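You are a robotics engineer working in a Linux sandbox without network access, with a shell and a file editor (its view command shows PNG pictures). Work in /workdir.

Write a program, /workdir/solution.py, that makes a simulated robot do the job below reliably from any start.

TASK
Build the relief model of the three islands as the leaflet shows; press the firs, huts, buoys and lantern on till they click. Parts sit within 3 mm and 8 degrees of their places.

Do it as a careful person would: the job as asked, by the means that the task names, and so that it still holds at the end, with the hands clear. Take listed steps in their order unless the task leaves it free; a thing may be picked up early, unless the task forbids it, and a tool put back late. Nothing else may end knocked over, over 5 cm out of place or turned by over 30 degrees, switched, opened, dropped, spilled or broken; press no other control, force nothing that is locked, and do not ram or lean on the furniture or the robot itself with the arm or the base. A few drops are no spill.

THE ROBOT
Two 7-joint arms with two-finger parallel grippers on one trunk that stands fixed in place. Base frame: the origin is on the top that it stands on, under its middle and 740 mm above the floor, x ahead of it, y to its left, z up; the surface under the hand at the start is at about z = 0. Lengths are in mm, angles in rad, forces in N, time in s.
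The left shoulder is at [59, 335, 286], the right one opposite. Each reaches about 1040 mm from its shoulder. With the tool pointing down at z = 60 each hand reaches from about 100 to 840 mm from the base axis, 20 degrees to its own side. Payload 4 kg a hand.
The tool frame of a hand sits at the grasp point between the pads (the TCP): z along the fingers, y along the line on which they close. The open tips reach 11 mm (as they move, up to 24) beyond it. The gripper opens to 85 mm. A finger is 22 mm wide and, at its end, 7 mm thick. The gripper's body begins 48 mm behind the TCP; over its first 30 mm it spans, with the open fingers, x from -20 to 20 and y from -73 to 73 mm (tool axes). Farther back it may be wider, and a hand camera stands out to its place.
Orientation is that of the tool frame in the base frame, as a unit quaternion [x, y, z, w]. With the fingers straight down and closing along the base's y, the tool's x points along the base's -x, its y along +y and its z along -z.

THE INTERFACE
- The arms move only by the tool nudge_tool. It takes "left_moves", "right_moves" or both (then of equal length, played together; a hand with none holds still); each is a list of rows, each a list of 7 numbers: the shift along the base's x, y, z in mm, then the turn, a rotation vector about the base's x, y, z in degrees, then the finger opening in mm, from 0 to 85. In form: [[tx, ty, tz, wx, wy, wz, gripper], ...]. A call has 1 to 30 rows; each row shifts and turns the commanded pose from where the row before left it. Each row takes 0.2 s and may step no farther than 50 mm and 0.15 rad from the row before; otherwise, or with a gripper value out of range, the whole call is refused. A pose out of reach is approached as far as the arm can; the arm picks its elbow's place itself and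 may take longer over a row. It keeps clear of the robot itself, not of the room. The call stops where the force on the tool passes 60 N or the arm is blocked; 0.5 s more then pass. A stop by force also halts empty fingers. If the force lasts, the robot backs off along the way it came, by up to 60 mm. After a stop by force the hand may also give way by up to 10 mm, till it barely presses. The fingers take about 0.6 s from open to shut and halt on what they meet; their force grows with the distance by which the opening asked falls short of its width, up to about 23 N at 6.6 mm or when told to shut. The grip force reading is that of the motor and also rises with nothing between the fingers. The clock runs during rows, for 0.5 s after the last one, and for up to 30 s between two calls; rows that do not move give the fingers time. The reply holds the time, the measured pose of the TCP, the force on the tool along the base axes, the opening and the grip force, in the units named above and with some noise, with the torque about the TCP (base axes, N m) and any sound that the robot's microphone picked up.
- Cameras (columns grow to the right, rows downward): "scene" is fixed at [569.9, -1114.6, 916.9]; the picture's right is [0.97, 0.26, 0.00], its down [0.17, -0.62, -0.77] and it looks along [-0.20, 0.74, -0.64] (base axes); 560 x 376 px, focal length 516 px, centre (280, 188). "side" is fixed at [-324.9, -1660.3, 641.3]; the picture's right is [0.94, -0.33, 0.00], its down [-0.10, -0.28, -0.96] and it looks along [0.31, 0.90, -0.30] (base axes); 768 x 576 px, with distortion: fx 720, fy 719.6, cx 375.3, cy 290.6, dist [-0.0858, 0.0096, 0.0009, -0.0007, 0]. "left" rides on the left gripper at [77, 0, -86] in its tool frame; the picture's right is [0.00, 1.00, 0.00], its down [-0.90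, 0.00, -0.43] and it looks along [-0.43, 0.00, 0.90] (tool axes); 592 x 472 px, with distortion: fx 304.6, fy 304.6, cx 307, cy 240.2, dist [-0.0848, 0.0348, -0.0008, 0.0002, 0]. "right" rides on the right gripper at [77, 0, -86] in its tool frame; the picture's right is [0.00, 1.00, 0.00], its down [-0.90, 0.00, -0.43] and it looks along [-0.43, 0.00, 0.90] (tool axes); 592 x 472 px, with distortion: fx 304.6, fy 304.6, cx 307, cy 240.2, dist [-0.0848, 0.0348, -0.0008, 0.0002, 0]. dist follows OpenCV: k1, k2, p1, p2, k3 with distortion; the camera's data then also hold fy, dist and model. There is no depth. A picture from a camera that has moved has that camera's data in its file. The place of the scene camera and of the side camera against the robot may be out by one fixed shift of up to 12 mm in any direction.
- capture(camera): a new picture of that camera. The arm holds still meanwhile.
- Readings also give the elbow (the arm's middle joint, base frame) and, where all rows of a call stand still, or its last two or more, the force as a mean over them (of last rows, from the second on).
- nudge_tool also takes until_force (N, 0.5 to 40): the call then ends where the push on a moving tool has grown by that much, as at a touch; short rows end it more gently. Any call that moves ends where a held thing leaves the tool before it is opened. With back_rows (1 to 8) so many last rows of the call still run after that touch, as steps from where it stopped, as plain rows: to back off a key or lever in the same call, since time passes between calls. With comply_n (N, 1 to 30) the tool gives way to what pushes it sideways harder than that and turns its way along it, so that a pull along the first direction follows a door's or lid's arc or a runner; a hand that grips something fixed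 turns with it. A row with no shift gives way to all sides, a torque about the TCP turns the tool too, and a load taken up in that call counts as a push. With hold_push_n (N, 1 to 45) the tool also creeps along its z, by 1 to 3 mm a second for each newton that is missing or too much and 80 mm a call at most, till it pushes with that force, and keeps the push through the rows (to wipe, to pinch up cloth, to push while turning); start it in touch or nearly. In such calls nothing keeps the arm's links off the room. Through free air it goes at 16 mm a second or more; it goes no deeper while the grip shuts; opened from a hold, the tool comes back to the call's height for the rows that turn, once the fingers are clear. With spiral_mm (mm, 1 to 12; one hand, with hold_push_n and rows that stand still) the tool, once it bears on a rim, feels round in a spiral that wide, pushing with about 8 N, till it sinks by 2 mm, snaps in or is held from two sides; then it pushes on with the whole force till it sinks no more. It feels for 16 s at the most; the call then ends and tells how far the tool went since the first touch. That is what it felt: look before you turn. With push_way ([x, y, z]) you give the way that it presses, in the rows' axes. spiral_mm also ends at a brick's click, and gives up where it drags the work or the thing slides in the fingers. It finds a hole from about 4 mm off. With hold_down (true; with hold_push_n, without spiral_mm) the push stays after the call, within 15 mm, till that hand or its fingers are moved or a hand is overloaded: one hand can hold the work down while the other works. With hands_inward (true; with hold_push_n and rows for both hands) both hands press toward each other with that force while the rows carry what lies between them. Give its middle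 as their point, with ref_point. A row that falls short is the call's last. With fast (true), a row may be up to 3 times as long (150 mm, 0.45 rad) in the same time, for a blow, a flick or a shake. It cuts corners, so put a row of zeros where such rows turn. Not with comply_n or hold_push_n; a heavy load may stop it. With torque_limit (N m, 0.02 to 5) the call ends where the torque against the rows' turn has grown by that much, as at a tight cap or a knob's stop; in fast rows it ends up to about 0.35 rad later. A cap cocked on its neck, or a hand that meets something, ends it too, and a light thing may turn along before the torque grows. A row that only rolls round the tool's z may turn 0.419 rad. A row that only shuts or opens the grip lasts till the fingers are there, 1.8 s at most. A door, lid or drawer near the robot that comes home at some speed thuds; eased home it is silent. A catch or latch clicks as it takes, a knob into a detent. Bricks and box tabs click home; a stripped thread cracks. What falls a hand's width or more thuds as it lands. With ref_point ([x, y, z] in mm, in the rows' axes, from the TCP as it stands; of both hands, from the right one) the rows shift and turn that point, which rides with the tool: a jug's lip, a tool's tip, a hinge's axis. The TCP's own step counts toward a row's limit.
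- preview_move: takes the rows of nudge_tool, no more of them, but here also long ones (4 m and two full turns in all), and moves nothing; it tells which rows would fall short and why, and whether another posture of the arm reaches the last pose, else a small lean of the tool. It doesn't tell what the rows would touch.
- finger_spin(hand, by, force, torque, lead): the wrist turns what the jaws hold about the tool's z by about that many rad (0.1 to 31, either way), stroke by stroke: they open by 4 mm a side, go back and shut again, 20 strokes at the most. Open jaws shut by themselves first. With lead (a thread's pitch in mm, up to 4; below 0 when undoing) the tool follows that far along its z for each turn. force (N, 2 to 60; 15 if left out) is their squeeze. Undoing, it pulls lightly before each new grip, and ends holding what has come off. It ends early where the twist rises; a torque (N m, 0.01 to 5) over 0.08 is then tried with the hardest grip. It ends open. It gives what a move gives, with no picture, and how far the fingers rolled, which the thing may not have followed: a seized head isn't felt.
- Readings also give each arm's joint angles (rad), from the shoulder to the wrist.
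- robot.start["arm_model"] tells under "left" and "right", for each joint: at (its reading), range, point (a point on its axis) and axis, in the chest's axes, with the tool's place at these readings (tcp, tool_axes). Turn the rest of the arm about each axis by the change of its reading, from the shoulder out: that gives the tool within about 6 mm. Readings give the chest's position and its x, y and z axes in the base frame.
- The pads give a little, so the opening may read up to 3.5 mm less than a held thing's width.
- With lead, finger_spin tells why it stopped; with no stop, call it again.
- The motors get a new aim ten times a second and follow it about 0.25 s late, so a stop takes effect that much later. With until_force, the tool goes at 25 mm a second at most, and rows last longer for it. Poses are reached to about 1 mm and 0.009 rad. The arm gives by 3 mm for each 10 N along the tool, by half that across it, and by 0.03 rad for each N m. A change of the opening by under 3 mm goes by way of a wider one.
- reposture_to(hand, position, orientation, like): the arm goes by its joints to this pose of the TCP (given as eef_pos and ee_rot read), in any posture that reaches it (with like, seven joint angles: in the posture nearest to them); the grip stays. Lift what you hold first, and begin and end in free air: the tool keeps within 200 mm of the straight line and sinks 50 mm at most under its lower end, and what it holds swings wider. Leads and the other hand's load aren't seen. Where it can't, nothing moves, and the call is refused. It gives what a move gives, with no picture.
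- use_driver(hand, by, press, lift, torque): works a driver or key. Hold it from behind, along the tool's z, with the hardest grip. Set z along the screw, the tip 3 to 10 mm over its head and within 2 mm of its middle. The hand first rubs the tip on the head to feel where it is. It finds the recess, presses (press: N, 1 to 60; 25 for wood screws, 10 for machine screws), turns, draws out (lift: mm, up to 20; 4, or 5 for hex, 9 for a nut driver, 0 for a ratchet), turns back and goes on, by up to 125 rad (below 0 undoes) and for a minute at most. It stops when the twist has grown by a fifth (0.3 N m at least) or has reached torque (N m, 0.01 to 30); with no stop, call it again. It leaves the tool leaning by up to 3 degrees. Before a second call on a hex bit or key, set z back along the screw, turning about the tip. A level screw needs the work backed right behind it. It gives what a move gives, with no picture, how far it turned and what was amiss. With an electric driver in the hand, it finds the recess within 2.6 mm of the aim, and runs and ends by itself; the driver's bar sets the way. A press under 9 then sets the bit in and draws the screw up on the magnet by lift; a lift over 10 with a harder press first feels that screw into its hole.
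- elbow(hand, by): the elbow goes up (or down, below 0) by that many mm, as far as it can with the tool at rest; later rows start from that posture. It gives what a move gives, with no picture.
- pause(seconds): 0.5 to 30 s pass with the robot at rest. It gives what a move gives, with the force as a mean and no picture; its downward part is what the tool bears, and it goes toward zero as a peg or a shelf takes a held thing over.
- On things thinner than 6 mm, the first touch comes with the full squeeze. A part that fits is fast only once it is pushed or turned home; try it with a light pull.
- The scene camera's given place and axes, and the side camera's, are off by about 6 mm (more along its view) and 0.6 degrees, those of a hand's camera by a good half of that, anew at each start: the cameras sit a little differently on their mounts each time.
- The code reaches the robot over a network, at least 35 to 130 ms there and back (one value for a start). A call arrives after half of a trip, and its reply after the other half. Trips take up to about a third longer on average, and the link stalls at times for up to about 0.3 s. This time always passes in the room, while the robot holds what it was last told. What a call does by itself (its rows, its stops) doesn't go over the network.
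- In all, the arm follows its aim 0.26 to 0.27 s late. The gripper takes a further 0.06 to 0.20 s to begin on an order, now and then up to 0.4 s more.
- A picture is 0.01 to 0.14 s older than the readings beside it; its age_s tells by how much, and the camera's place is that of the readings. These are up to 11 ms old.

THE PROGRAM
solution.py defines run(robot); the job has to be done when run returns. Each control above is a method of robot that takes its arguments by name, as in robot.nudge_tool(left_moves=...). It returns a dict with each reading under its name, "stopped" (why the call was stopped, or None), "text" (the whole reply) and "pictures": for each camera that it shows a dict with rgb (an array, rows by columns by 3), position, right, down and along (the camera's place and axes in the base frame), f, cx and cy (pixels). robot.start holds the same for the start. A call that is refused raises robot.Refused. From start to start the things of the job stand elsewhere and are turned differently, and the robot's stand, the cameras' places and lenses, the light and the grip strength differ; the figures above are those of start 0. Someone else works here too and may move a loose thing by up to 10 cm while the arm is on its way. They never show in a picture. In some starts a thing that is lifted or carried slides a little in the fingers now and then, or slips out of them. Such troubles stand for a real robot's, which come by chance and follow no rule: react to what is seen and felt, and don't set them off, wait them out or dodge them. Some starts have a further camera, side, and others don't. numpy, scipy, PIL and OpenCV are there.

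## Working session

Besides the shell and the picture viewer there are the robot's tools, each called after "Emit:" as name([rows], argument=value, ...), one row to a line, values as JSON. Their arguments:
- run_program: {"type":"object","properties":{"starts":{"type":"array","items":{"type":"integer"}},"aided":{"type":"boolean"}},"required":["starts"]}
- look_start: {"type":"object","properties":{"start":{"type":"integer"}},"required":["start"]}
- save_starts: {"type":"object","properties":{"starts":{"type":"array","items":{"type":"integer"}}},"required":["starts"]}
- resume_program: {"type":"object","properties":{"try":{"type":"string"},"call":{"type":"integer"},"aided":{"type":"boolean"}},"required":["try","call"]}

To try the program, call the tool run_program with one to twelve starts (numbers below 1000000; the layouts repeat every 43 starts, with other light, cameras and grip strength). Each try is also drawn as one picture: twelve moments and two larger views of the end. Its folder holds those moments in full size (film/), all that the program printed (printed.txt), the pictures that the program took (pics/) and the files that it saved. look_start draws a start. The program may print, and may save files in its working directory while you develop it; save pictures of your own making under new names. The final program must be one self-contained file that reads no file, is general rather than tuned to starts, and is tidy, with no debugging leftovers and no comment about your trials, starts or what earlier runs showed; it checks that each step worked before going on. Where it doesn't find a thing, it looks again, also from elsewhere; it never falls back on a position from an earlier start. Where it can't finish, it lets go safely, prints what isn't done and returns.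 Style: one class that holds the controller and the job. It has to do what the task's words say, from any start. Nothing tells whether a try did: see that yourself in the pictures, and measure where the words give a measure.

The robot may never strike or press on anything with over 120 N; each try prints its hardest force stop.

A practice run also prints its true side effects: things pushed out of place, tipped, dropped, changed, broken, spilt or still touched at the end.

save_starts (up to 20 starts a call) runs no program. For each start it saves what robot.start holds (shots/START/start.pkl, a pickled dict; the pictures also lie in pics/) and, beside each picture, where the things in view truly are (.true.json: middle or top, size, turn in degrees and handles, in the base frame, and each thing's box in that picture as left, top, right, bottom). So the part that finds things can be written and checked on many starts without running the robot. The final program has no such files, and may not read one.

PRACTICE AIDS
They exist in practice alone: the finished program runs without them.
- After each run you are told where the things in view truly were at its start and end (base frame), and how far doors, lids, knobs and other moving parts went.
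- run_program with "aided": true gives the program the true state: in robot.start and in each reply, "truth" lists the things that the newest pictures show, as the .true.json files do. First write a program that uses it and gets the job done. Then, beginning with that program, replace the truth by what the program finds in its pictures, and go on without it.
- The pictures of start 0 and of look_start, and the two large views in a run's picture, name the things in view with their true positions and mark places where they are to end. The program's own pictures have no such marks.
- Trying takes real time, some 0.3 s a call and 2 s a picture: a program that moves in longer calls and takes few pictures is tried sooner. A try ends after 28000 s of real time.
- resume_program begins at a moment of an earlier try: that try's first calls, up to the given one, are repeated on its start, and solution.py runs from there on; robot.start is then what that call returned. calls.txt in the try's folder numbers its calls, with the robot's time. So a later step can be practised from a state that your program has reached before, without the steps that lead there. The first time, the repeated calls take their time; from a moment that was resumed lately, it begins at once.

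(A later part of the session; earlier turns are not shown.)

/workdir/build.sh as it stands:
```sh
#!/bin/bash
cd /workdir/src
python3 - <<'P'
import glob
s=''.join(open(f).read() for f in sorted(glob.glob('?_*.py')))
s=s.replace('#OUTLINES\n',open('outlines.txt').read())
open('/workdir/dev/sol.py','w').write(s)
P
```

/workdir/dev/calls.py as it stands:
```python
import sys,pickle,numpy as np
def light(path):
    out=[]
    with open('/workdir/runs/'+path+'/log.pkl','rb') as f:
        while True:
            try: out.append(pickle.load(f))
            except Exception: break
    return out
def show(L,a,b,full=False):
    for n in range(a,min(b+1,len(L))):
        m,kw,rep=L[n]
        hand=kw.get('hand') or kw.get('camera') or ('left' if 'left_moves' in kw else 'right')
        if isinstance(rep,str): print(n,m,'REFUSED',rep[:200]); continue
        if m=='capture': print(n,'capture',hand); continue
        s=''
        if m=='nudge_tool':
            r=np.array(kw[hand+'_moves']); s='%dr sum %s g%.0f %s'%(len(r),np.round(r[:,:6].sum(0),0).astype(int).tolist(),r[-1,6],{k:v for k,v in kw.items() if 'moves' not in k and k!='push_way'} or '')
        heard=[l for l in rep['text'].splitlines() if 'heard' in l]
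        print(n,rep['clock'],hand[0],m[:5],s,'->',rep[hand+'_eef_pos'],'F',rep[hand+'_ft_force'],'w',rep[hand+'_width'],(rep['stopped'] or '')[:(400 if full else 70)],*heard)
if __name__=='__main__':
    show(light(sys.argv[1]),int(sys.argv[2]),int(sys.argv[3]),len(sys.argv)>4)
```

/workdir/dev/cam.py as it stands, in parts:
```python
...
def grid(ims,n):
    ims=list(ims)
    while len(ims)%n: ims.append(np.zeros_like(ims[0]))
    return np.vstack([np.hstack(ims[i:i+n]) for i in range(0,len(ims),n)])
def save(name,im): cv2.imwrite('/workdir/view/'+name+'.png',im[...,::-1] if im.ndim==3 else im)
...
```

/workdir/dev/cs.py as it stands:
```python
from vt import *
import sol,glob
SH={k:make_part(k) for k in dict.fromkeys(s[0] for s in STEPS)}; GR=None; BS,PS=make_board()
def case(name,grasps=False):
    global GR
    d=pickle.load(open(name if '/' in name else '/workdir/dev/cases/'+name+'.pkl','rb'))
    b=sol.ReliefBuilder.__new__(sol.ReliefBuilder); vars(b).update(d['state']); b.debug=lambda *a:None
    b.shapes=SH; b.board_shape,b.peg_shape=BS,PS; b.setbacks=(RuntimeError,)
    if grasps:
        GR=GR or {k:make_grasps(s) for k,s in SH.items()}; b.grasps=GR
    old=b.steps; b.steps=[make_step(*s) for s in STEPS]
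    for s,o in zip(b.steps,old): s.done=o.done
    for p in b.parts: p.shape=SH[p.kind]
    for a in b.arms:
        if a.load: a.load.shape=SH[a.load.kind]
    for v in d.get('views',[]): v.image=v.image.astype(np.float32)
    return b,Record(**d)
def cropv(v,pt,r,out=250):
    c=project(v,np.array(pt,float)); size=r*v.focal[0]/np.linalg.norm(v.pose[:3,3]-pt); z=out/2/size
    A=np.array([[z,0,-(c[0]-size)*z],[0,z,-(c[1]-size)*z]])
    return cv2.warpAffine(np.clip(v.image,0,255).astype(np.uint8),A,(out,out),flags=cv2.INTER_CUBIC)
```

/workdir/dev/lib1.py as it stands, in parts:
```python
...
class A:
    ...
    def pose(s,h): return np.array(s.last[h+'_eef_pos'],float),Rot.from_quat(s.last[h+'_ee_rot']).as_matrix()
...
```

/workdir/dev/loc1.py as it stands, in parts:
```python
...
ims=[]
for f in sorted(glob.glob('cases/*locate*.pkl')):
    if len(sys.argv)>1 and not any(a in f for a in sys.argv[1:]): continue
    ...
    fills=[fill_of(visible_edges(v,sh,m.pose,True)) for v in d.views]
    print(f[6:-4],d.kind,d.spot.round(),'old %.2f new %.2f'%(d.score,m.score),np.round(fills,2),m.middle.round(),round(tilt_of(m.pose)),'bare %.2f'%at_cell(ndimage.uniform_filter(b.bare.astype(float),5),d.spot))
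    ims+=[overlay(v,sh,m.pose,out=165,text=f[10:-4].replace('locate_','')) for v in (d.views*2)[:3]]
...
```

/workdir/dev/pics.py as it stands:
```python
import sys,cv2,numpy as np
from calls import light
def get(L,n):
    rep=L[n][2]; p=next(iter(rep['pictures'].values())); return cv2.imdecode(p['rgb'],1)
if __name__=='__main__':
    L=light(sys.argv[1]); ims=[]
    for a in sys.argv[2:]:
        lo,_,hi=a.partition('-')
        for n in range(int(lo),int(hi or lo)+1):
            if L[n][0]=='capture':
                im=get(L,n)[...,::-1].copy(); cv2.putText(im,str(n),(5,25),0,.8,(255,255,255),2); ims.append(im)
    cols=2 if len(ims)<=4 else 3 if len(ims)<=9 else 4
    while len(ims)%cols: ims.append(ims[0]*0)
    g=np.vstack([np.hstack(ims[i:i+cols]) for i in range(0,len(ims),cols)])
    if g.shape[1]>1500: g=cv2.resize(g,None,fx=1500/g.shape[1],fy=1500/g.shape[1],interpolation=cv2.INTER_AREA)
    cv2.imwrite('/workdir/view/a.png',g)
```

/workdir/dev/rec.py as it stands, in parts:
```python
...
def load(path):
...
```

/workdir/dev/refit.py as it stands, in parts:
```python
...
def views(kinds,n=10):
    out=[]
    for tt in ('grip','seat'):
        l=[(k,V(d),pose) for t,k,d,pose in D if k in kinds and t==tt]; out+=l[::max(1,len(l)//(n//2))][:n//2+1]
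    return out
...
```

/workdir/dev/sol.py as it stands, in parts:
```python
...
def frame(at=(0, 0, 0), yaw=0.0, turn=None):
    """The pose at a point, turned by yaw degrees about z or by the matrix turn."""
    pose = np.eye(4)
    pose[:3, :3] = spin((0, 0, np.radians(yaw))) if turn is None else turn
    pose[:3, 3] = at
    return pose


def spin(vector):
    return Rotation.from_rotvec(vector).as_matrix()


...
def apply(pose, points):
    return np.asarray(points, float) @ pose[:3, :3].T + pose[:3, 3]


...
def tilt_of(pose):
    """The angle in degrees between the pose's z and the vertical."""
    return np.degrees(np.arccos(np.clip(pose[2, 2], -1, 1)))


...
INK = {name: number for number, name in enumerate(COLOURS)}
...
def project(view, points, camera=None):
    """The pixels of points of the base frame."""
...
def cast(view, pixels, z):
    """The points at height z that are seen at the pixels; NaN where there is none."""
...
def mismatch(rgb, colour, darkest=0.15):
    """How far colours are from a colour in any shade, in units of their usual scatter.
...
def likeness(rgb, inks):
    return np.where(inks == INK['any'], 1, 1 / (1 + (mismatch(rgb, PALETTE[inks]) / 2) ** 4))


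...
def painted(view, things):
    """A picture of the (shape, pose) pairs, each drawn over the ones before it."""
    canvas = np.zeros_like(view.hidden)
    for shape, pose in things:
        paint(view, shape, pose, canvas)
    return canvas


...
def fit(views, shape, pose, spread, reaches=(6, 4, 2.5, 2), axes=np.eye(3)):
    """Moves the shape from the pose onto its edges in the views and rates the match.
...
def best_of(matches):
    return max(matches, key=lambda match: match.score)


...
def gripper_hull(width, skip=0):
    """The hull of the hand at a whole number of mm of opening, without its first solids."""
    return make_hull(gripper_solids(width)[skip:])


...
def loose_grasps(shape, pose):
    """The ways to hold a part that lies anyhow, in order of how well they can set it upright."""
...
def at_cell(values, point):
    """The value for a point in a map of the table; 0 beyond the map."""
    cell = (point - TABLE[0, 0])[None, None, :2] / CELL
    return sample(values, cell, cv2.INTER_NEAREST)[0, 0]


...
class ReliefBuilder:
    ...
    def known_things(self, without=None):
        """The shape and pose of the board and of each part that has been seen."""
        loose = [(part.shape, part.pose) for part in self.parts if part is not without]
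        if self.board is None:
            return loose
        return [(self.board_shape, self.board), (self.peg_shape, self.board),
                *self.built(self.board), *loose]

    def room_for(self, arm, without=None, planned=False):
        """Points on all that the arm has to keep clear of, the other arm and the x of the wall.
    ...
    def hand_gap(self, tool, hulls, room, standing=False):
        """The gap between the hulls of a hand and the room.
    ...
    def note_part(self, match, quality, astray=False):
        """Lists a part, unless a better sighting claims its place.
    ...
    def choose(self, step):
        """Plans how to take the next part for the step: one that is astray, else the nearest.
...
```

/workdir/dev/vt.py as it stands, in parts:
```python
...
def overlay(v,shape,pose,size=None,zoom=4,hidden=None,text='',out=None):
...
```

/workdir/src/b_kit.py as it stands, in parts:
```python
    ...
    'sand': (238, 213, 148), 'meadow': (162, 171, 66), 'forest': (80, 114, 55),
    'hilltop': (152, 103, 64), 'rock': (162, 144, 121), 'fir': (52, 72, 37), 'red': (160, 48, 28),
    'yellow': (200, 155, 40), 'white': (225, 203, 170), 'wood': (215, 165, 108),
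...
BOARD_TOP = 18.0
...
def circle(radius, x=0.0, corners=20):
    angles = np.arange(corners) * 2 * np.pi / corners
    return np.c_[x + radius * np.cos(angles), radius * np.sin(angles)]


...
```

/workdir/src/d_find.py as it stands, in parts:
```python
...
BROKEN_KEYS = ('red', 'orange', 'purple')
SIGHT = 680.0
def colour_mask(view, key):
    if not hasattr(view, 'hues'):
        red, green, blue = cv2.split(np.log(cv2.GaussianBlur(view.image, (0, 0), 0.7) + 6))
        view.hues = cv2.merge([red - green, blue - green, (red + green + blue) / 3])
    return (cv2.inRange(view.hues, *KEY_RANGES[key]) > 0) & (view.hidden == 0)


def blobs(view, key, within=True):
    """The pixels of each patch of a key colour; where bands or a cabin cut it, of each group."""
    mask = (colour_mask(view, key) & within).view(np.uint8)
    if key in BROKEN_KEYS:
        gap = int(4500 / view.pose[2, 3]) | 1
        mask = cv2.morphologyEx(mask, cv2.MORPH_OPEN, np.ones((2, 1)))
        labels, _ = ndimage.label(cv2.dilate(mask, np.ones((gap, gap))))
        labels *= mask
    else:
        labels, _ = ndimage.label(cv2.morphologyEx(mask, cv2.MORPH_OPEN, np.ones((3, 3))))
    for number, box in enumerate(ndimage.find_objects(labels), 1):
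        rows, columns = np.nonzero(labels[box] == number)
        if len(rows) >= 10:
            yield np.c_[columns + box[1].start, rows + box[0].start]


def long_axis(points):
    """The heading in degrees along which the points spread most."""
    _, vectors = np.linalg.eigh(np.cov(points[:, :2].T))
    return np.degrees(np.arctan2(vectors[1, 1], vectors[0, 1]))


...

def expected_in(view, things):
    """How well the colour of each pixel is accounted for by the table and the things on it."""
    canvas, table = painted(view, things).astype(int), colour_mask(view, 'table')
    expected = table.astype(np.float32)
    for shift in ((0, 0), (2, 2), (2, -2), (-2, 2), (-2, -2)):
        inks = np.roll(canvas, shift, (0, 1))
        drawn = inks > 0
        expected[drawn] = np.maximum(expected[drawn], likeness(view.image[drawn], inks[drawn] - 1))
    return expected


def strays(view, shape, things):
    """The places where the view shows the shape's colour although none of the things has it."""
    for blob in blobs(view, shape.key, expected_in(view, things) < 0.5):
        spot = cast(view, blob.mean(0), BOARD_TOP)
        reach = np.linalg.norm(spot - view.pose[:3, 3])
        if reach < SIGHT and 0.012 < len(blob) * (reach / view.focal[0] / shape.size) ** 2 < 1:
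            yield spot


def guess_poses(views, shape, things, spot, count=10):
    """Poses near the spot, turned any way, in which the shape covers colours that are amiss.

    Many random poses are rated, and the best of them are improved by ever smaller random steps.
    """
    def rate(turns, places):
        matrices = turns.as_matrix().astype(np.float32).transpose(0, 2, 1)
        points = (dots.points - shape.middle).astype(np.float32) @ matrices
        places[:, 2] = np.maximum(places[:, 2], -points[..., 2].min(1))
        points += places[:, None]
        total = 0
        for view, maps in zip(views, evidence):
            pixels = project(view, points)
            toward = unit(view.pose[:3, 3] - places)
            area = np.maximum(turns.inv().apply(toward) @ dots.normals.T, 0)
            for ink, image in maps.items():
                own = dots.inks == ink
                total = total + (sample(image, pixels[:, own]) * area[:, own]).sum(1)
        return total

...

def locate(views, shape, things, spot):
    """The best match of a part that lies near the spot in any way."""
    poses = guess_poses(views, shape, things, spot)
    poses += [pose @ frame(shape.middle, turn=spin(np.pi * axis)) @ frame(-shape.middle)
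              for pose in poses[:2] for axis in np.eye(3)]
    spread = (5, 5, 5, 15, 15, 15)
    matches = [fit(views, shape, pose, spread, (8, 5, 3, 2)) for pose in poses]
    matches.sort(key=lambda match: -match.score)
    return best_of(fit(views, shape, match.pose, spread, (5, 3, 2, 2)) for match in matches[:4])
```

View /workdir/view/a.png

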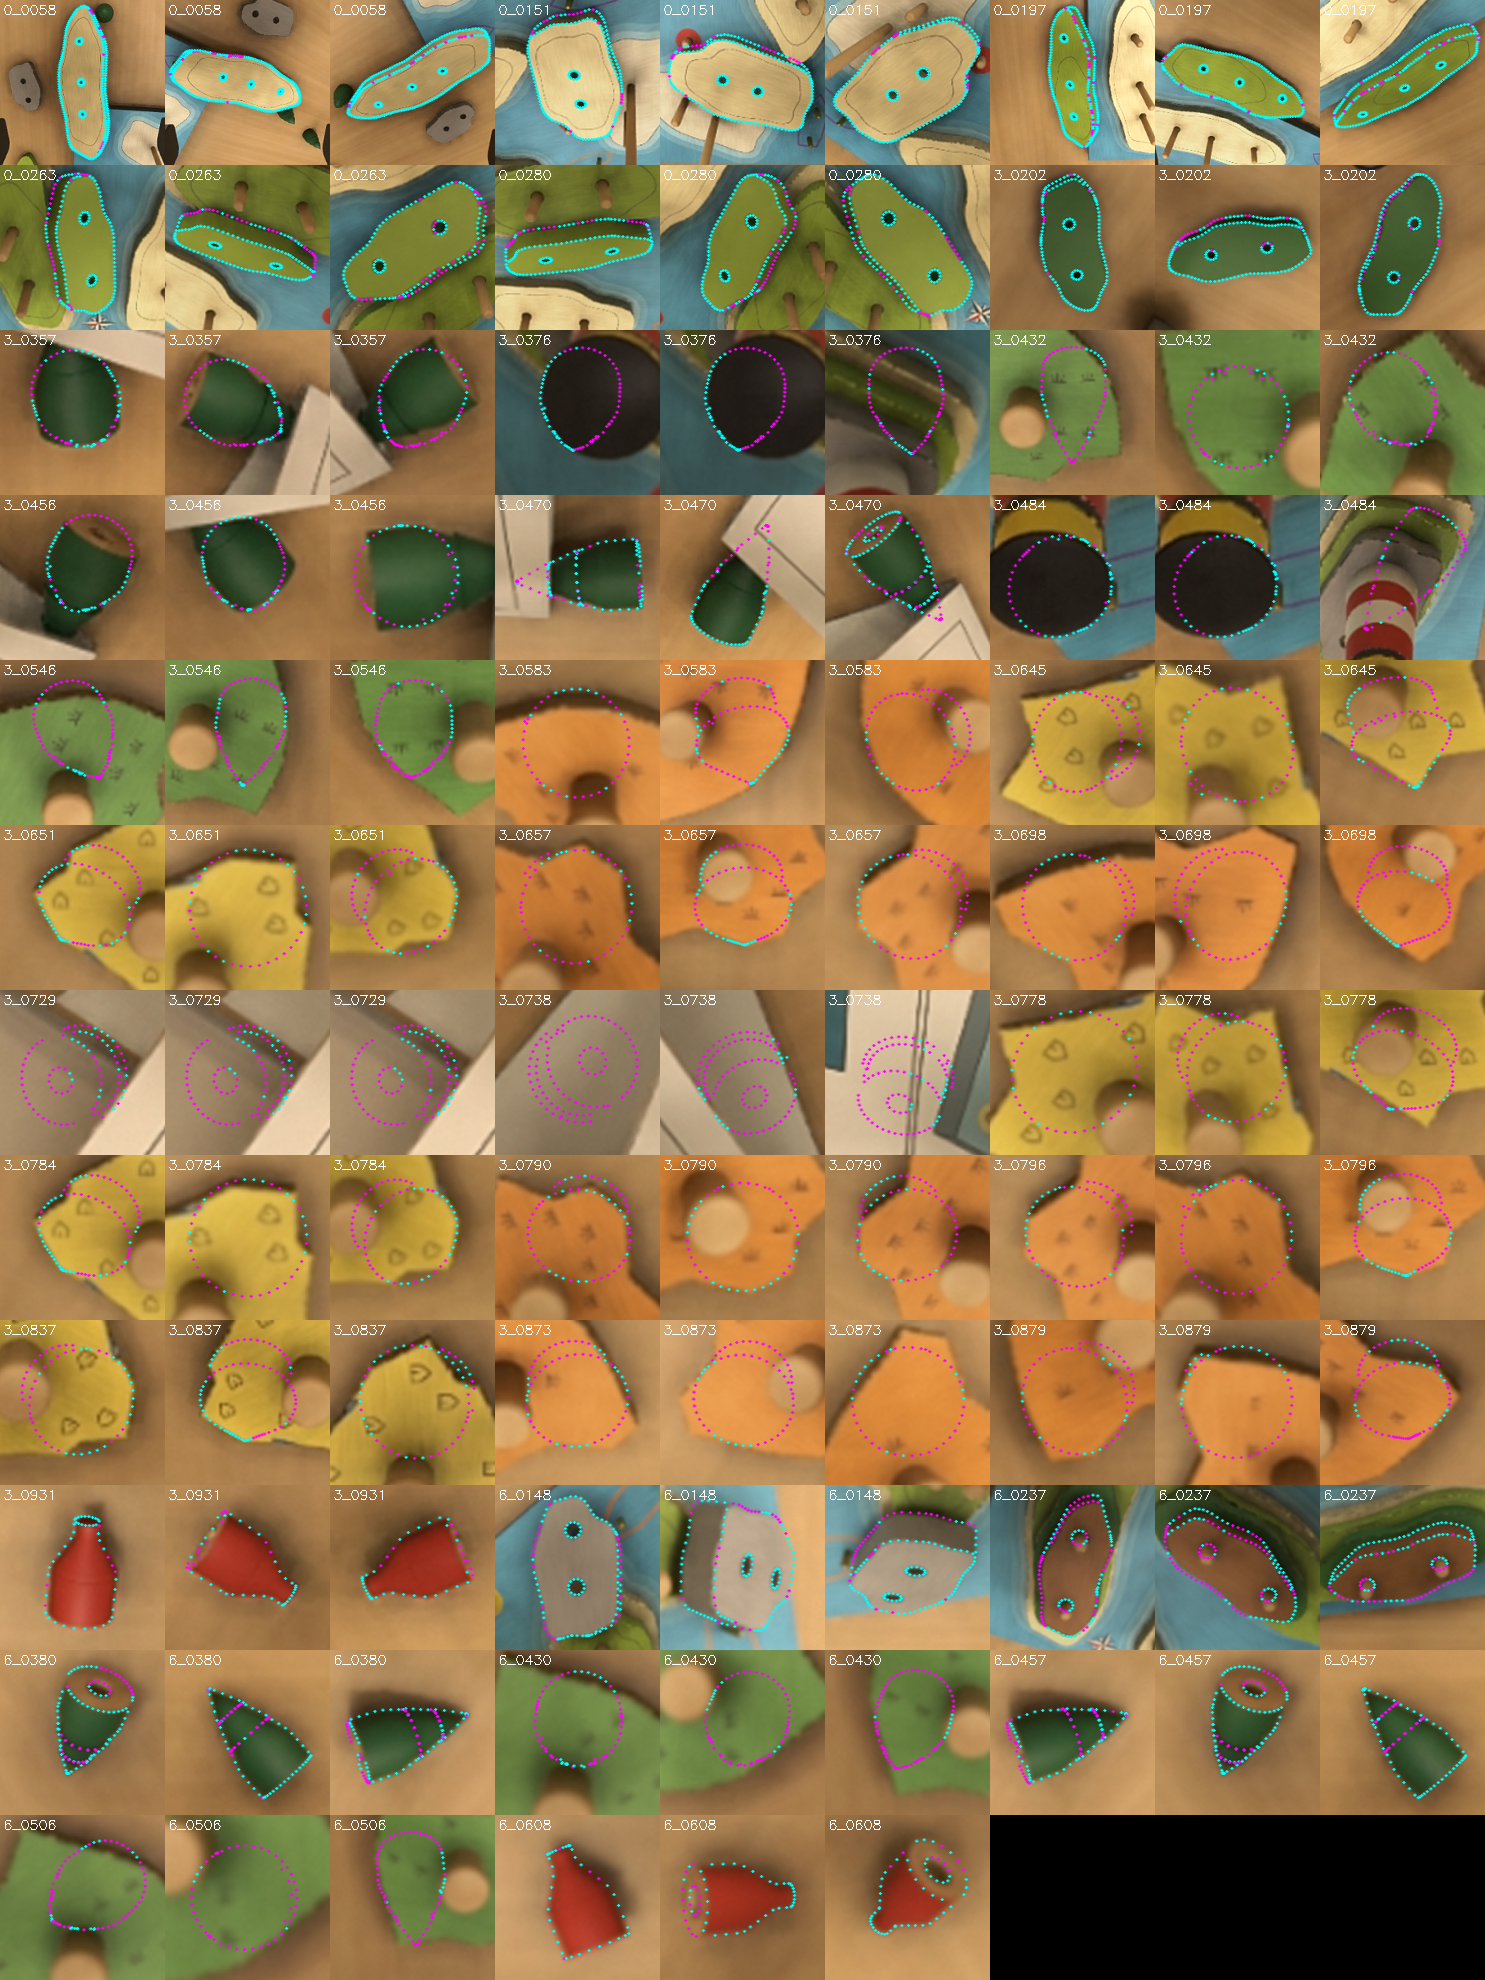

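```bash
cd /workdir/dev; cat > col3.py <<'E'
from cs import *
D=pickle.load(open('col1.pkl','rb'))
good=['014_3_locate_0470','014_3_locate_0931','014_6_locate_0380','014_6_locate_0457','014_6_locate_0608']
ly={}
for f in good:
    b,d=case(f); sh=SH[d.kind]
    for v in d.views:
        dr=painted(v,[(sh,d.pose)]); core=(cv2.erode(dr,None)==cv2.dilate(dr,None))&(dr>1)&(v.hidden==0)
        for i in np.unique(dr[core]): ly.setdefault(i-1,[]).append(v.image[core&(dr==i)])
for name,opts in (('fir',[(52,72,37),(55,80,44),(58,86,50),(62,92,54),(66,98,58)]),('red',[(160,48,28),(170,52,34),(180,58,40),(190,64,46)]),('wood',[(215,165,108)])):
    ink=INK[name]; up=np.vstack([d['px'][ink] for d in D if ink in d['px'] and d['score']>.55]); l=np.vstack(ly[ink])
    for c in opts:
        f=lambda P:(1/(1+(mismatch(P,np.array(c,np.float32))/2)**4)).mean()
        others={n:round(float(f(np.vstack([d['px'][INK[n]] for d in D if INK[n] in d['px']]))),2) for n in ('forest','slate','meadow','orange','hilltop')}
        print(name,c,'upright %.3f lying %.3f'%(f(up),f(l)),others)
E
python3 col3.py; ls cases | grep -E "stray|way" | tr '\n' ' '
```

```text
fir (52, 72, 37) upright 0.921 lying 0.859 {'forest': 0.67, 'slate': 0.15, 'meadow': 0.02, 'orange': 0.0, 'hilltop': 0.01}
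fir (55, 80, 44) upright 0.915 lying 0.899 {'forest': 0.77, 'slate': 0.14, 'meadow': 0.01, 'orange': 0.0, 'hilltop': 0.01}
fir (58, 86, 50) upright 0.908 lying 0.899 {'forest': 0.77, 'slate': 0.14, 'meadow': 0.01, 'orange': 0.0, 'hilltop': 0.01}
fir (62, 92, 54) upright 0.912 lying 0.902 {'forest': 0.8, 'slate': 0.14, 'meadow': 0.02, 'orange': 0.0, 'hilltop': 0.01}
fir (66, 98, 58) upright 0.914 lying 0.904 {'forest': 0.81, 'slate': 0.14, 'meadow': 0.02, 'orange': 0.0, 'hilltop': 0.01}
red (160, 48, 28) upright 0.931 lying 0.941 {'forest': 0.01, 'slate': 0.03, 'meadow': 0.01, 'orange': 0.34, 'hilltop': 0.09}
red (170, 52, 34) upright 0.940 lying 0.954 {'forest': 0.01, 'slate': 0.03, 'meadow': 0.01, 'orange': 0.32, 'hilltop': 0.1}
red (180, 58, 40) upright 0.948 lying 0.966 {'forest': 0.01, 'slate': 0.03, 'meadow': 0.01, 'orange': 0.34, 'hilltop': 0.11}
red (190, 64, 46) upright 0.946 lying 0.970 {'forest': 0.01, 'slate': 0.04, 'meadow': 0.01, 'orange': 0.35, 'hilltop': 0.13}
wood (215, 165, 108) upright 0.998 lying 0.990 {'forest': 0.09, 'slate': 0.59, 'meadow': 0.14, 'orange': 0.23, 'hilltop': 0.98}
014_0_stray_0052.pkl 014_0_stray_0110.pkl 014_0_stray_0144.pkl 014_0_stray_0191.pkl 014_0_stray_0257.pkl 014_0_stray_0274.pkl 014_3_stray_0053.pkl 014_3_stray_0195.pkl 014_3_stray_0231.pkl 014_3_stray_0347.pkl 014_3_stray_0359.pkl 014_3_stray_0576.pkl 014_3_stray_0586.pkl 014_3_stray_0691.pkl 014_3_stray_0701.pkl 014_3_stray_0925.pkl 014_6_stray_0140.pkl 014_6_stray_0185.pkl 014_6_stray_0198.pkl 014_6_stray_0231.pkl 014_6_stray_0374.pkl 014_6_stray_0382.pkl 014_6_stray_0602.pkl 
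```

```bash
cd /workdir; python3 - <<'E'
def edit(p,pairs):
    s=open(p).read()
    for a,b in pairs:
        assert s.count(a)==1,(s.count(a),a)
        s=s.replace(a,b)
    open(p,'w').write(s)
edit('src/b_kit.py',[("'fir': (52, 72, 37), 'red': (160, 48, 28)","'fir': (56, 82, 46), 'red': (172, 54, 36)")])
s=open('src/d_find.py').read()
i=s.index('def expected_in'); j=s.index('def guess_poses')
s=s[:i]+'''def expected_in(view, things):
    """How well the colour of each pixel is accounted for by the table and the things on it."""
    canvas, expected = painted(view, things), np.zeros(view.hidden.shape, np.float32)
    canvas[canvas == 0] = INK['table'] + 1
    for ink in np.unique(canvas) - 1:
        near = cv2.dilate((canvas == ink + 1).view(np.uint8), np.ones((5, 5))) > 0
        expected[near] = np.maximum(expected[near], likeness(view.image[near], ink))
    return expected


def strays(view, shape, things):
    """The places where the view shows the shape's colours although none of the things has them."""
    own = np.max([likeness(view.image, ink) for ink in set(shape.dots.inks)], axis=0)
    amiss = ((own > 0.5) | colour_mask(view, shape.key)) & (expected_in(view, things) < 0.5)
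    for blob in patches(amiss & (view.hidden == 0), 3):
        spot = cast(view, blob.mean(0), BOARD_TOP)
        reach = np.linalg.norm(spot - view.pose[:3, 3])
        if reach < SIGHT and 0.012 < len(blob) * (reach / view.focal[0] / shape.size) ** 2 < 1:
            yield spot


'''+s[j:]
i=s.index('def blobs'); j=s.index('def long_axis')
s=s[:i]+'''def patches(mask, least, gap=1):
    """The pixels of each patch that is least pixels thick; those within the gap count as one."""
    mask = cv2.morphologyEx(mask.view(np.uint8), cv2.MORPH_OPEN, np.ones(least))
    labels = ndimage.label(cv2.dilate(mask, np.ones((gap, gap))))[0] * mask
    for number, box in enumerate(ndimage.find_objects(labels), 1):
        rows, columns = np.nonzero(labels[box] == number)
        if len(rows) >= 10:
            yield np.c_[columns + box[1].start, rows + box[0].start]


def blobs(view, key):
    """The patches of a key colour; where bands or a cabin cut it, the groups of patches."""
    if key in BROKEN_KEYS:
        return patches(colour_mask(view, key), (2, 1), int(4500 / view.pose[2, 3]) | 1)
    return patches(colour_mask(view, key), (3, 3))


'''+s[j:]
s=s.replace("(view.hidden == 0), 3):","(view.hidden == 0), (3, 3), 7):")
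open('src/d_find.py','w').write(s)
E
./build.sh; cd dev; cat > str1.py <<'E'
from cs import *
ims=[]
for f in sorted(glob.glob('cases/*stray*.pkl')):
    if len(sys.argv)>1 and not any(a in f for a in sys.argv[1:]): continue
    b,d=case(f); sh=SH[d.kind]; v=d.views[0]; th=b.known_things()
    t=time.time(); S=list(strays(v,sh,th)); t=time.time()-t
    op=ndimage.uniform_filter(b.bare.astype(float),15)
    im=np.clip(v.image,0,255).astype(np.uint8); e=expected_in(v,th)<.5
    im[e&(v.hidden==0)&((np.indices(e.shape).sum(0))%3==0)]=(255,0,255)
    for s in S: cv2.circle(im,tuple(project(v,s).astype(int)),9,(255,255,255) if at_cell(op,s)>.5 else (0,0,255),2)
    cv2.putText(im,f[10:-4]+' '+d.kind,(5,20),0,.7,(255,255,255),2)
    print(f[10:-4],d.kind,len(S),sum(at_cell(op,s)>.5 for s in S),'%.2f'%t,end=' | ')
    ims.append(cv2.resize(im,None,fx=.62,fy=.62,interpolation=cv2.INTER_AREA))
ims+=[ims[0]*0]*(-len(ims)%4)
save('a',grid(ims,4))
E
python3 str1.py 3_stray 6_stray
```

```text
3_stray_0053 long sand 4 1 0.15 | 3_stray_0195 long forest 2 2 0.22 | 3_stray_0231 long forest 1 1 0.13 | 3_stray_0347 fir 8 2 0.31 | 3_stray_0359 fir 8 2 0.38 | 3_stray_0576 hut 11 8 0.46 | 3_stray_0586 hut 11 7 0.32 | 3_stray_0691 hut 9 7 0.25 | 3_stray_0701 hut 9 7 0.38 | 3_stray_0925 red buoy 2 1 0.40 | 6_stray_0140 round rock 6 4 0.15 | 6_stray_0185 long forest 1 1 0.19 | 6_stray_0198 long forest 2 1 0.22 | 6_stray_0231 long hilltop 3 2 0.14 | 6_stray_0374 fir 2 2 0.26 | 6_stray_0382 fir 2 2 0.38 | 6_stray_0602 red buoy 2 2 0.41 | 
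```

View /workdir/view/a.png

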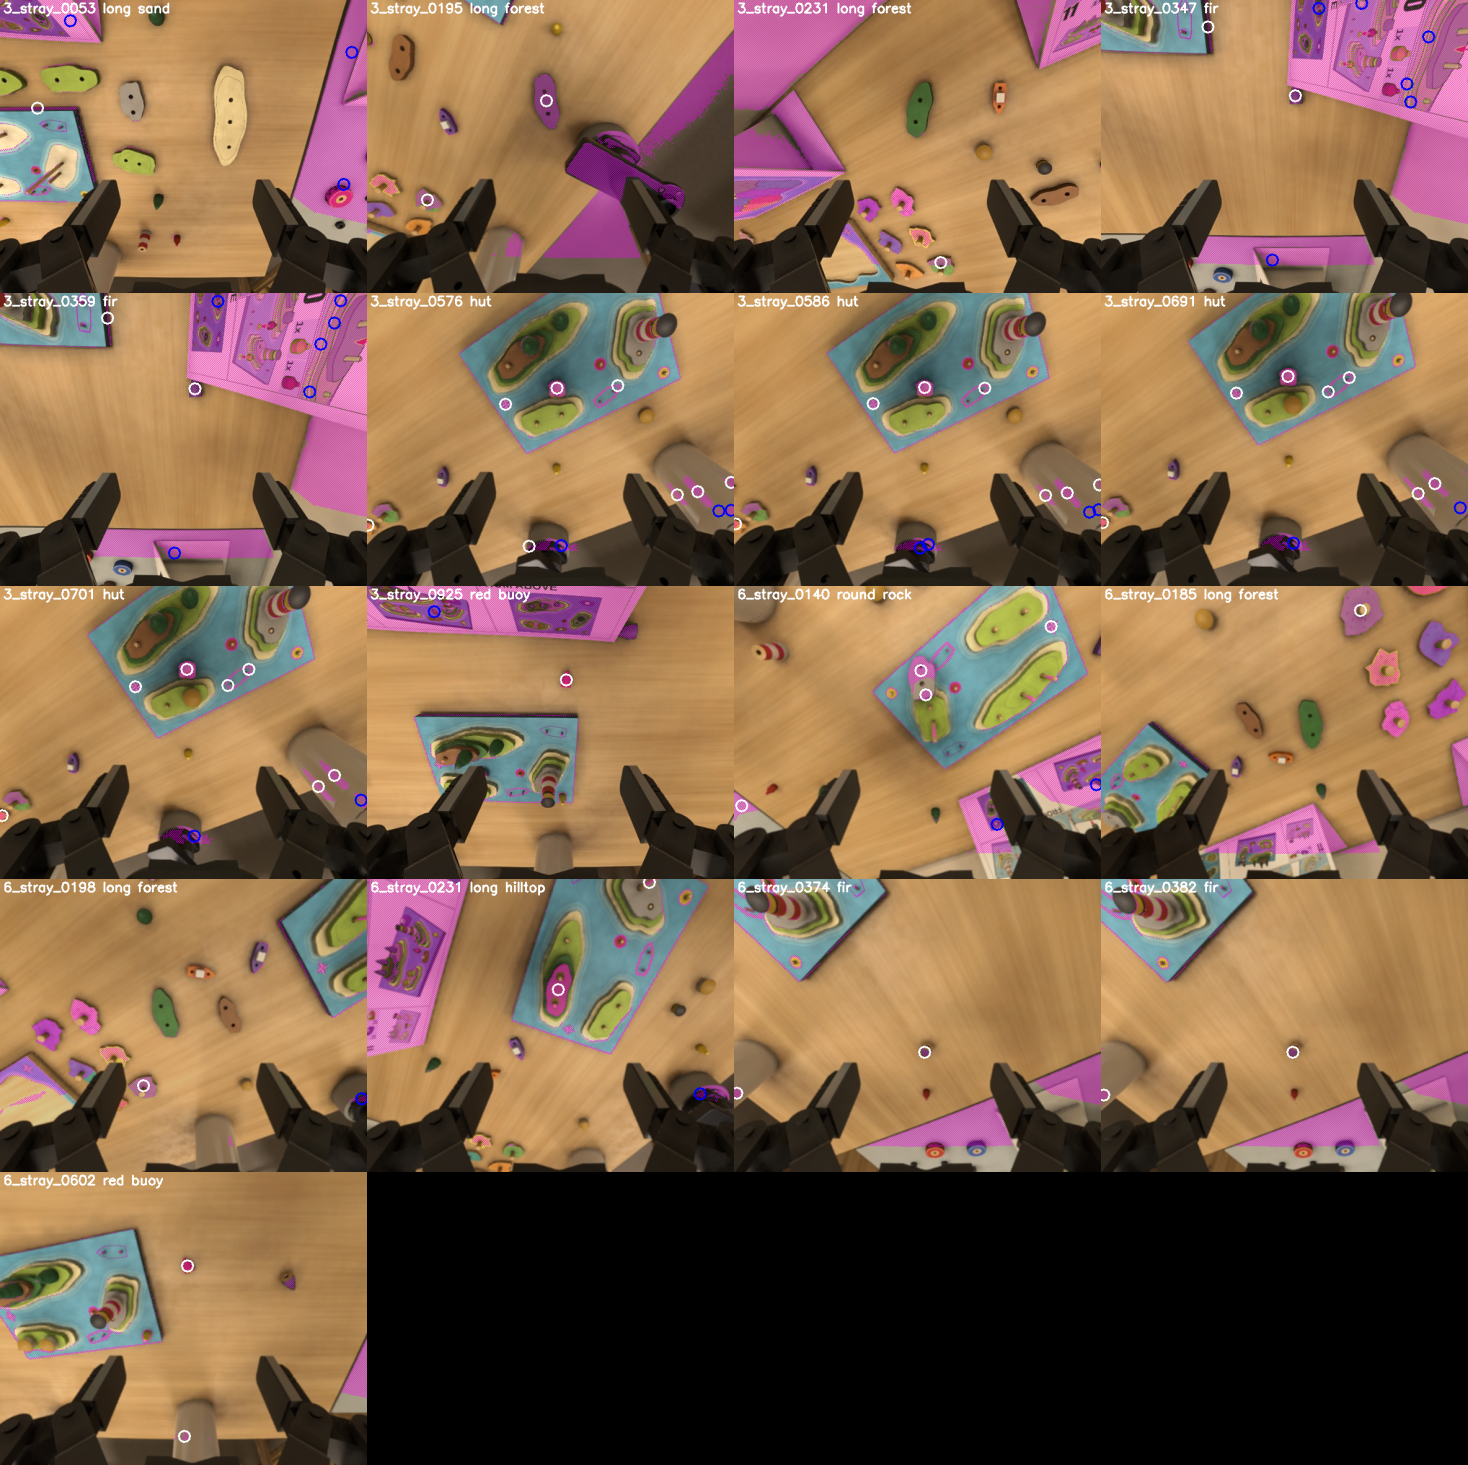

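```bash
cd /workdir; cat > dev/ed.py <<'E'
def edit(p,*pairs):
    p='/workdir/src/'+p; s=open(p).read()
    for x in pairs:
        if len(x)==2:
            a,b=x; assert s.count(a)==1,(s.count(a),a); s=s.replace(a,b)
        else:
            a,e,b=x; assert s.count(a)==1,(s.count(a),a); i=s.index(a); j=s.index(e,i) if e else len(s); s=s[:i]+b+s[j:]
    open(p,'w').write(s)
E
cd dev; python3 - <<'E'
from ed import edit
edit('d_find.py',
('''    """The places where the view shows the shape's colours although none of the things has them."""
''','''    """The places where the view shows the shape's colours although none of the things has them.

    Each comes with the area that shows, as a share of what the whole part would cover.
    """
'''),
('''        if reach < SIGHT and 0.012 < len(blob) * (reach / view.focal[0] / shape.size) ** 2 < 1:
            yield spot
''','''        share = 5 * len(blob) * (reach / view.focal[0] / shape.size) ** 2
        if reach < SIGHT and 0.06 < share < 5:
            yield spot, share
'''),
('def guess_poses(views, shape, things, spot, count=10):','def guess_poses(views, shape, things, spot, support, count=10):'),
('''    Many random poses are rated, and the best of them are improved by ever smaller random steps.
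''','''    Its lowest point lies between the table and the height support. Many random poses are rated,
    and the best of them are improved by ever smaller random steps.
'''),
('''        places[:, 2] = np.maximum(places[:, 2], -points[..., 2].min(1))
''','''        resting = -points[..., 2].min(1)
        places[:, 2] = np.clip(places[:, 2], resting, resting + support)
'''),
('def locate(views',None,'''def locate(views, shape, things, spot):
    """The best match of a part that lies near the spot in any way, on the table or the things."""
    def rested(pose, reaches):
        match = fit(views, shape, pose, (5, 5, 5, 15, 15, 15), reaches)
        foot = apply(match.pose, shape.vertices)[:, 2].min()
        match.score -= 0.02 * np.clip(max(foot - support, -foot) - 2, 0, 8)
        return match

    points = np.vstack([apply(pose, thing.skin) for thing, pose in things])
    near = np.linalg.norm((points - spot)[:, :2], axis=1) < shape.size / 2 + 15
    support = points[near, 2].max(initial=0)
    poses = guess_poses(views, shape, things, spot, support)
    poses += [pose @ frame(shape.middle, turn=spin(np.pi * axis)) @ frame(-shape.middle)
              for pose in poses[:2] for axis in np.eye(3)]
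    matches = sorted((rested(pose, (8, 5, 3, 2)) for pose in poses), key=lambda match: -match.score)
    return best_of(rested(match.pose, (5, 3, 2, 2)) for match in matches[:4])
'''))
E
cd ..; tail -c 200 src/d_find.py; head -c 100 src/e_arm.py; ./build.sh; cd dev; cat > loc2.py <<'E'
from cs import *
ims=[]
for f in sorted(glob.glob('cases/*locate*.pkl')):
    if len(sys.argv)>1 and not any(a in f for a in sys.argv[1:]): continue
    b,d=case(f); sh=SH[d.kind]; t=time.process_time()
    m=locate(d.views,sh,b.known_things(),d.spot)
    print(f[6:-4],d.kind,'old %.2f new %.2f'%(d.score,m.score),m.middle.round(),round(tilt_of(m.pose)),'t %.1f'%(time.process_time()-t))
    ims+=[overlay(v,sh,m.pose,out=130,text=f[10:-4].replace('locate_','')) for v in (d.views*2)[:3]]
ims+=[ims[0]*0]*(-len(ims)%9)
save('a',grid(ims,9))
E
python3 loc2.py 3_locate_0357 3_locate_0456 3_locate_0470 3_locate_0931 6_locate_0380 6_locate_0608 3_locate_0202 3_locate_0651 3_locate_0837 3_locate_0376; ls cases | grep -E "way|0_locate|1_" | tr '\n' ' '
```

```text
r axis in np.eye(3)]
    matches = sorted((rested(pose, (8, 5, 3, 2)) for pose in poses), key=lambda match: -match.score)
    return best_of(rested(match.pose, (5, 3, 2, 2)) for match in matches[:4])

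# ---------------------------------------------------------------- arm and gripper

PAD_HALF = 11.0014_3_locate_0202 long forest old 0.82 new 0.82 [131. -20.   6.] 176 t 7.4
014_3_locate_0357 fir old 0.43 new 0.52 [ 542. -435.    9.] 99 t 7.2
014_3_locate_0376 fir old 0.21 new 0.27 [ 332. -313.   19.] 166 t 7.4
014_3_locate_0456 fir old 0.48 new 0.51 [ 542. -436.    9.] 99 t 7.9
014_3_locate_0470 fir old 0.44 new 0.52 [ 542. -435.    9.] 98 t 8.2
014_3_locate_0651 hut old 0.33 new 0.24 [363. 313.  10.] 23 t 7.8
014_3_locate_0837 hut old 0.35 new 0.30 [358. 296.  14.] 12 t 7.5
014_3_locate_0931 red buoy old 0.68 new 0.73 [ 476. -356.    9.] 89 t 7.5
014_6_locate_0380 fir old 0.41 new 0.56 [ 378. -485.    8.] 107 t 7.7
014_6_locate_0608 red buoy old 0.57 new 0.76 [ 406. -313.    7.] 112 t 7.5
014_0_locate_0058.pkl 014_0_locate_0151.pkl 014_0_locate_0197.pkl 014_0_locate_0263.pkl 014_0_locate_0280.pkl 014_1_choose_0046.pkl 014_1_choose_0049.pkl 014_1_locate_0046.pkl 014_1_stray_0040.pkl 
```

```bash
cd /workdir/dev; cat > t.py <<'E'
from cs import *
b,d=case('014_3_locate_0470',True); sh=SH['fir']
m=fit(d.views,sh,d.pose,(5,5,5,15,15,15),(3,2,2)); b.note_part(m,1.0,True); print(m.pose[:3,2],m.middle)
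step=[s for s in b.steps if not s.done and s.kind=='fir'][0]
part=[p for p in b.parts if p.astray][0]
t=time.time(); G=loose_grasps(sh,part.pose); print(len(G),time.time()-t)
arm=b.arms[0]; room=b.room_for(arm,part,planned=True)
gaps=np.array([b.hand_gap(part.pose@g.pose,[gripper_hull(round(g.width+9))],room,True) for g in G]); print(np.sort(gaps)[::-1][:10])
u=b.unknown; n=u[np.linalg.norm((u-m.middle)[:,:2],axis=1)<45]; print(len(n)); 
for z in np.unique(n[:,2]): q=n[n[:,2]==z]; print(z,q[:,:2].min(0),q[:,:2].max(0))
try: p=b.choose(step); print(p.cost,p.arm.hand,p.take.tool)
except RuntimeError as e: print(e)
print(time.time()-t)
save('a',np.hstack([np.clip(v.image,0,255).astype(np.uint8)[:400,100:500] for v in d.views]))
E
python3 t.py
```

```text
[-0.08  0.99 -0.14] [ 542.33 -435.12    9.07]
1877 4.750829696655273
[19.42 19.42 16.77 16.77 16.77 16.77 16.41 15.59 15.59 15.59]
104
10.0 [ 550. -415.] [ 580. -395.]
20.0 [ 550. -430.] [ 585. -395.]
30.0 [ 550. -415.] [ 580. -395.]
39.0 [ 565. -425.] [ 585. -400.]
58.0 [ 575. -430.] [ 585. -405.]
77.0 [ 585. -430.] [ 585. -425.]
13.936153763635698 right [[   0.02    0.92    0.38  534.02]
 [   0.97    0.08   -0.23 -445.29]
 [  -0.24    0.37   -0.9    33.72]
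 [   0.      0.      0.      1.  ]]
41.18952512741089
```

View /workdir/view/a.png

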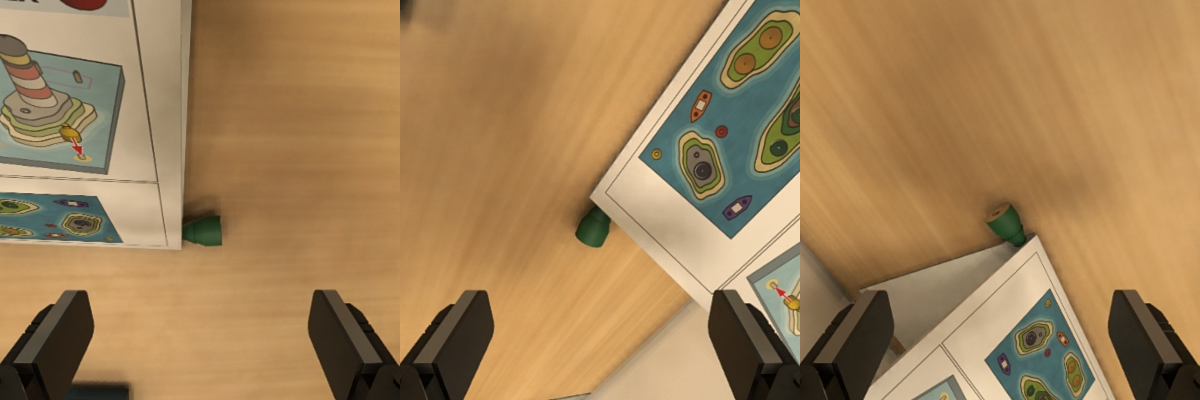

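```bash
cd /workdir; grep -n -A32 "STEP round meadow" runs/014_start7/trace.txt | cut -c1-170; cd dev; python3 pics.py 014_start7 156-170
```

```text
70:    STEP round meadow 508.90 140
71-    confirm 0.87 1.00 [-0.3  0.8 -0. ]
72-    plan right True 5.38 [-15.5   0.5  23.7] 0.00 0.00 [ 105.  -728.1    5.5] 0.95
73-    pick [0.2 0.4 0.1] -0.21
74-    grip 0.84 [-2.4 -0.1 -0. ] 0.85 [-2.9 -0.1  0.5] 0.31 -0.50
75-    board 0.92 0.32 [-0.9  0.3] 0.07
76-    low 62.61 [-0.2 -0.6] [-2.  -2.2  0.1] 
77-    spiral [-3.7  6.3 52.6] ght hand): it sank and bears again, or is held fro
78-    low 50.21 [-6.6  7.4] [-3.7 -0.3  2.9] 
79-Setback: the round meadow left the fingers. 564.3 155
80-    board 0.96 0.29 [11.4 -2.9] 4.33
81-    examine [ 335.3 -628.4   18. ] 0.77 1.00 [ 327.9 -624.5   41.5] 4.52
82-    confirm 0.72 1.00 [-0.1 -0.2  0. ]
83-    plan right False 10.82 [ 1.   0.2 24.8] 0.00 4.52 [ 327.8 -624.7   41.5] 1.00
84-    pick [-0.2  0.1 -0. ] -0.19
85-    put down 1.02 [ 148.6 -692.9    0. ] 0.00 4.57
86-    confirm 0.36 1.00 [1.  1.5 0. ]
87-Setback: the round meadow is not where it was seen. 668.2 180
88-    examine [ 156.  -695.8   18. ] 0.70 1.00 [ 155.  -695.5   34.7] 0.60
89-    confirm 0.76 1.00 [-0.2 -0.4 -0. ]
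90-    plan right False 2.01 [ 2.4  0.1 22.4] 0.00 0.60 [ 154.8 -695.9   34.7] 1.00
91-Setback: the fingers met something beside the round meadow. 760.0 195
92-    examine [ 155.7 -695.7   18. ] 0.73 1.00 [ 155.  -695.6   34.5] 0.29
93-    confirm 0.80 1.00 [-0.3 -0.3  0. ]
94-    confirm 0.73 1.00 [0.1 0.4 0. ]
95-    confirm 0.76 1.00 [-0.3 -0.1  0. ]
96-    plan right False 2.35 [-2.5 -0.  24.5] 15.00 14.74 [ 154.6 -695.6   34.5] 1.00
97-    pick [-0.5  0.   0.6] -0.31
98-    put down 0.55 [ 1.486e+02 -6.929e+02  3.000e-01] 0.00 14.71
99-    confirm 0.48 1.00 [ 1.4 -0.6  0. ]
100-Setback: the round meadow is not where it was seen. 940.6 222
101-    examine [ 152.2 -695.    18. ] 0.74 1.00 [ 151.6 -694.7   34.7] 0.59
102-    confirm 0.73 1.00 [-0.3 -0.2  0. ]
```

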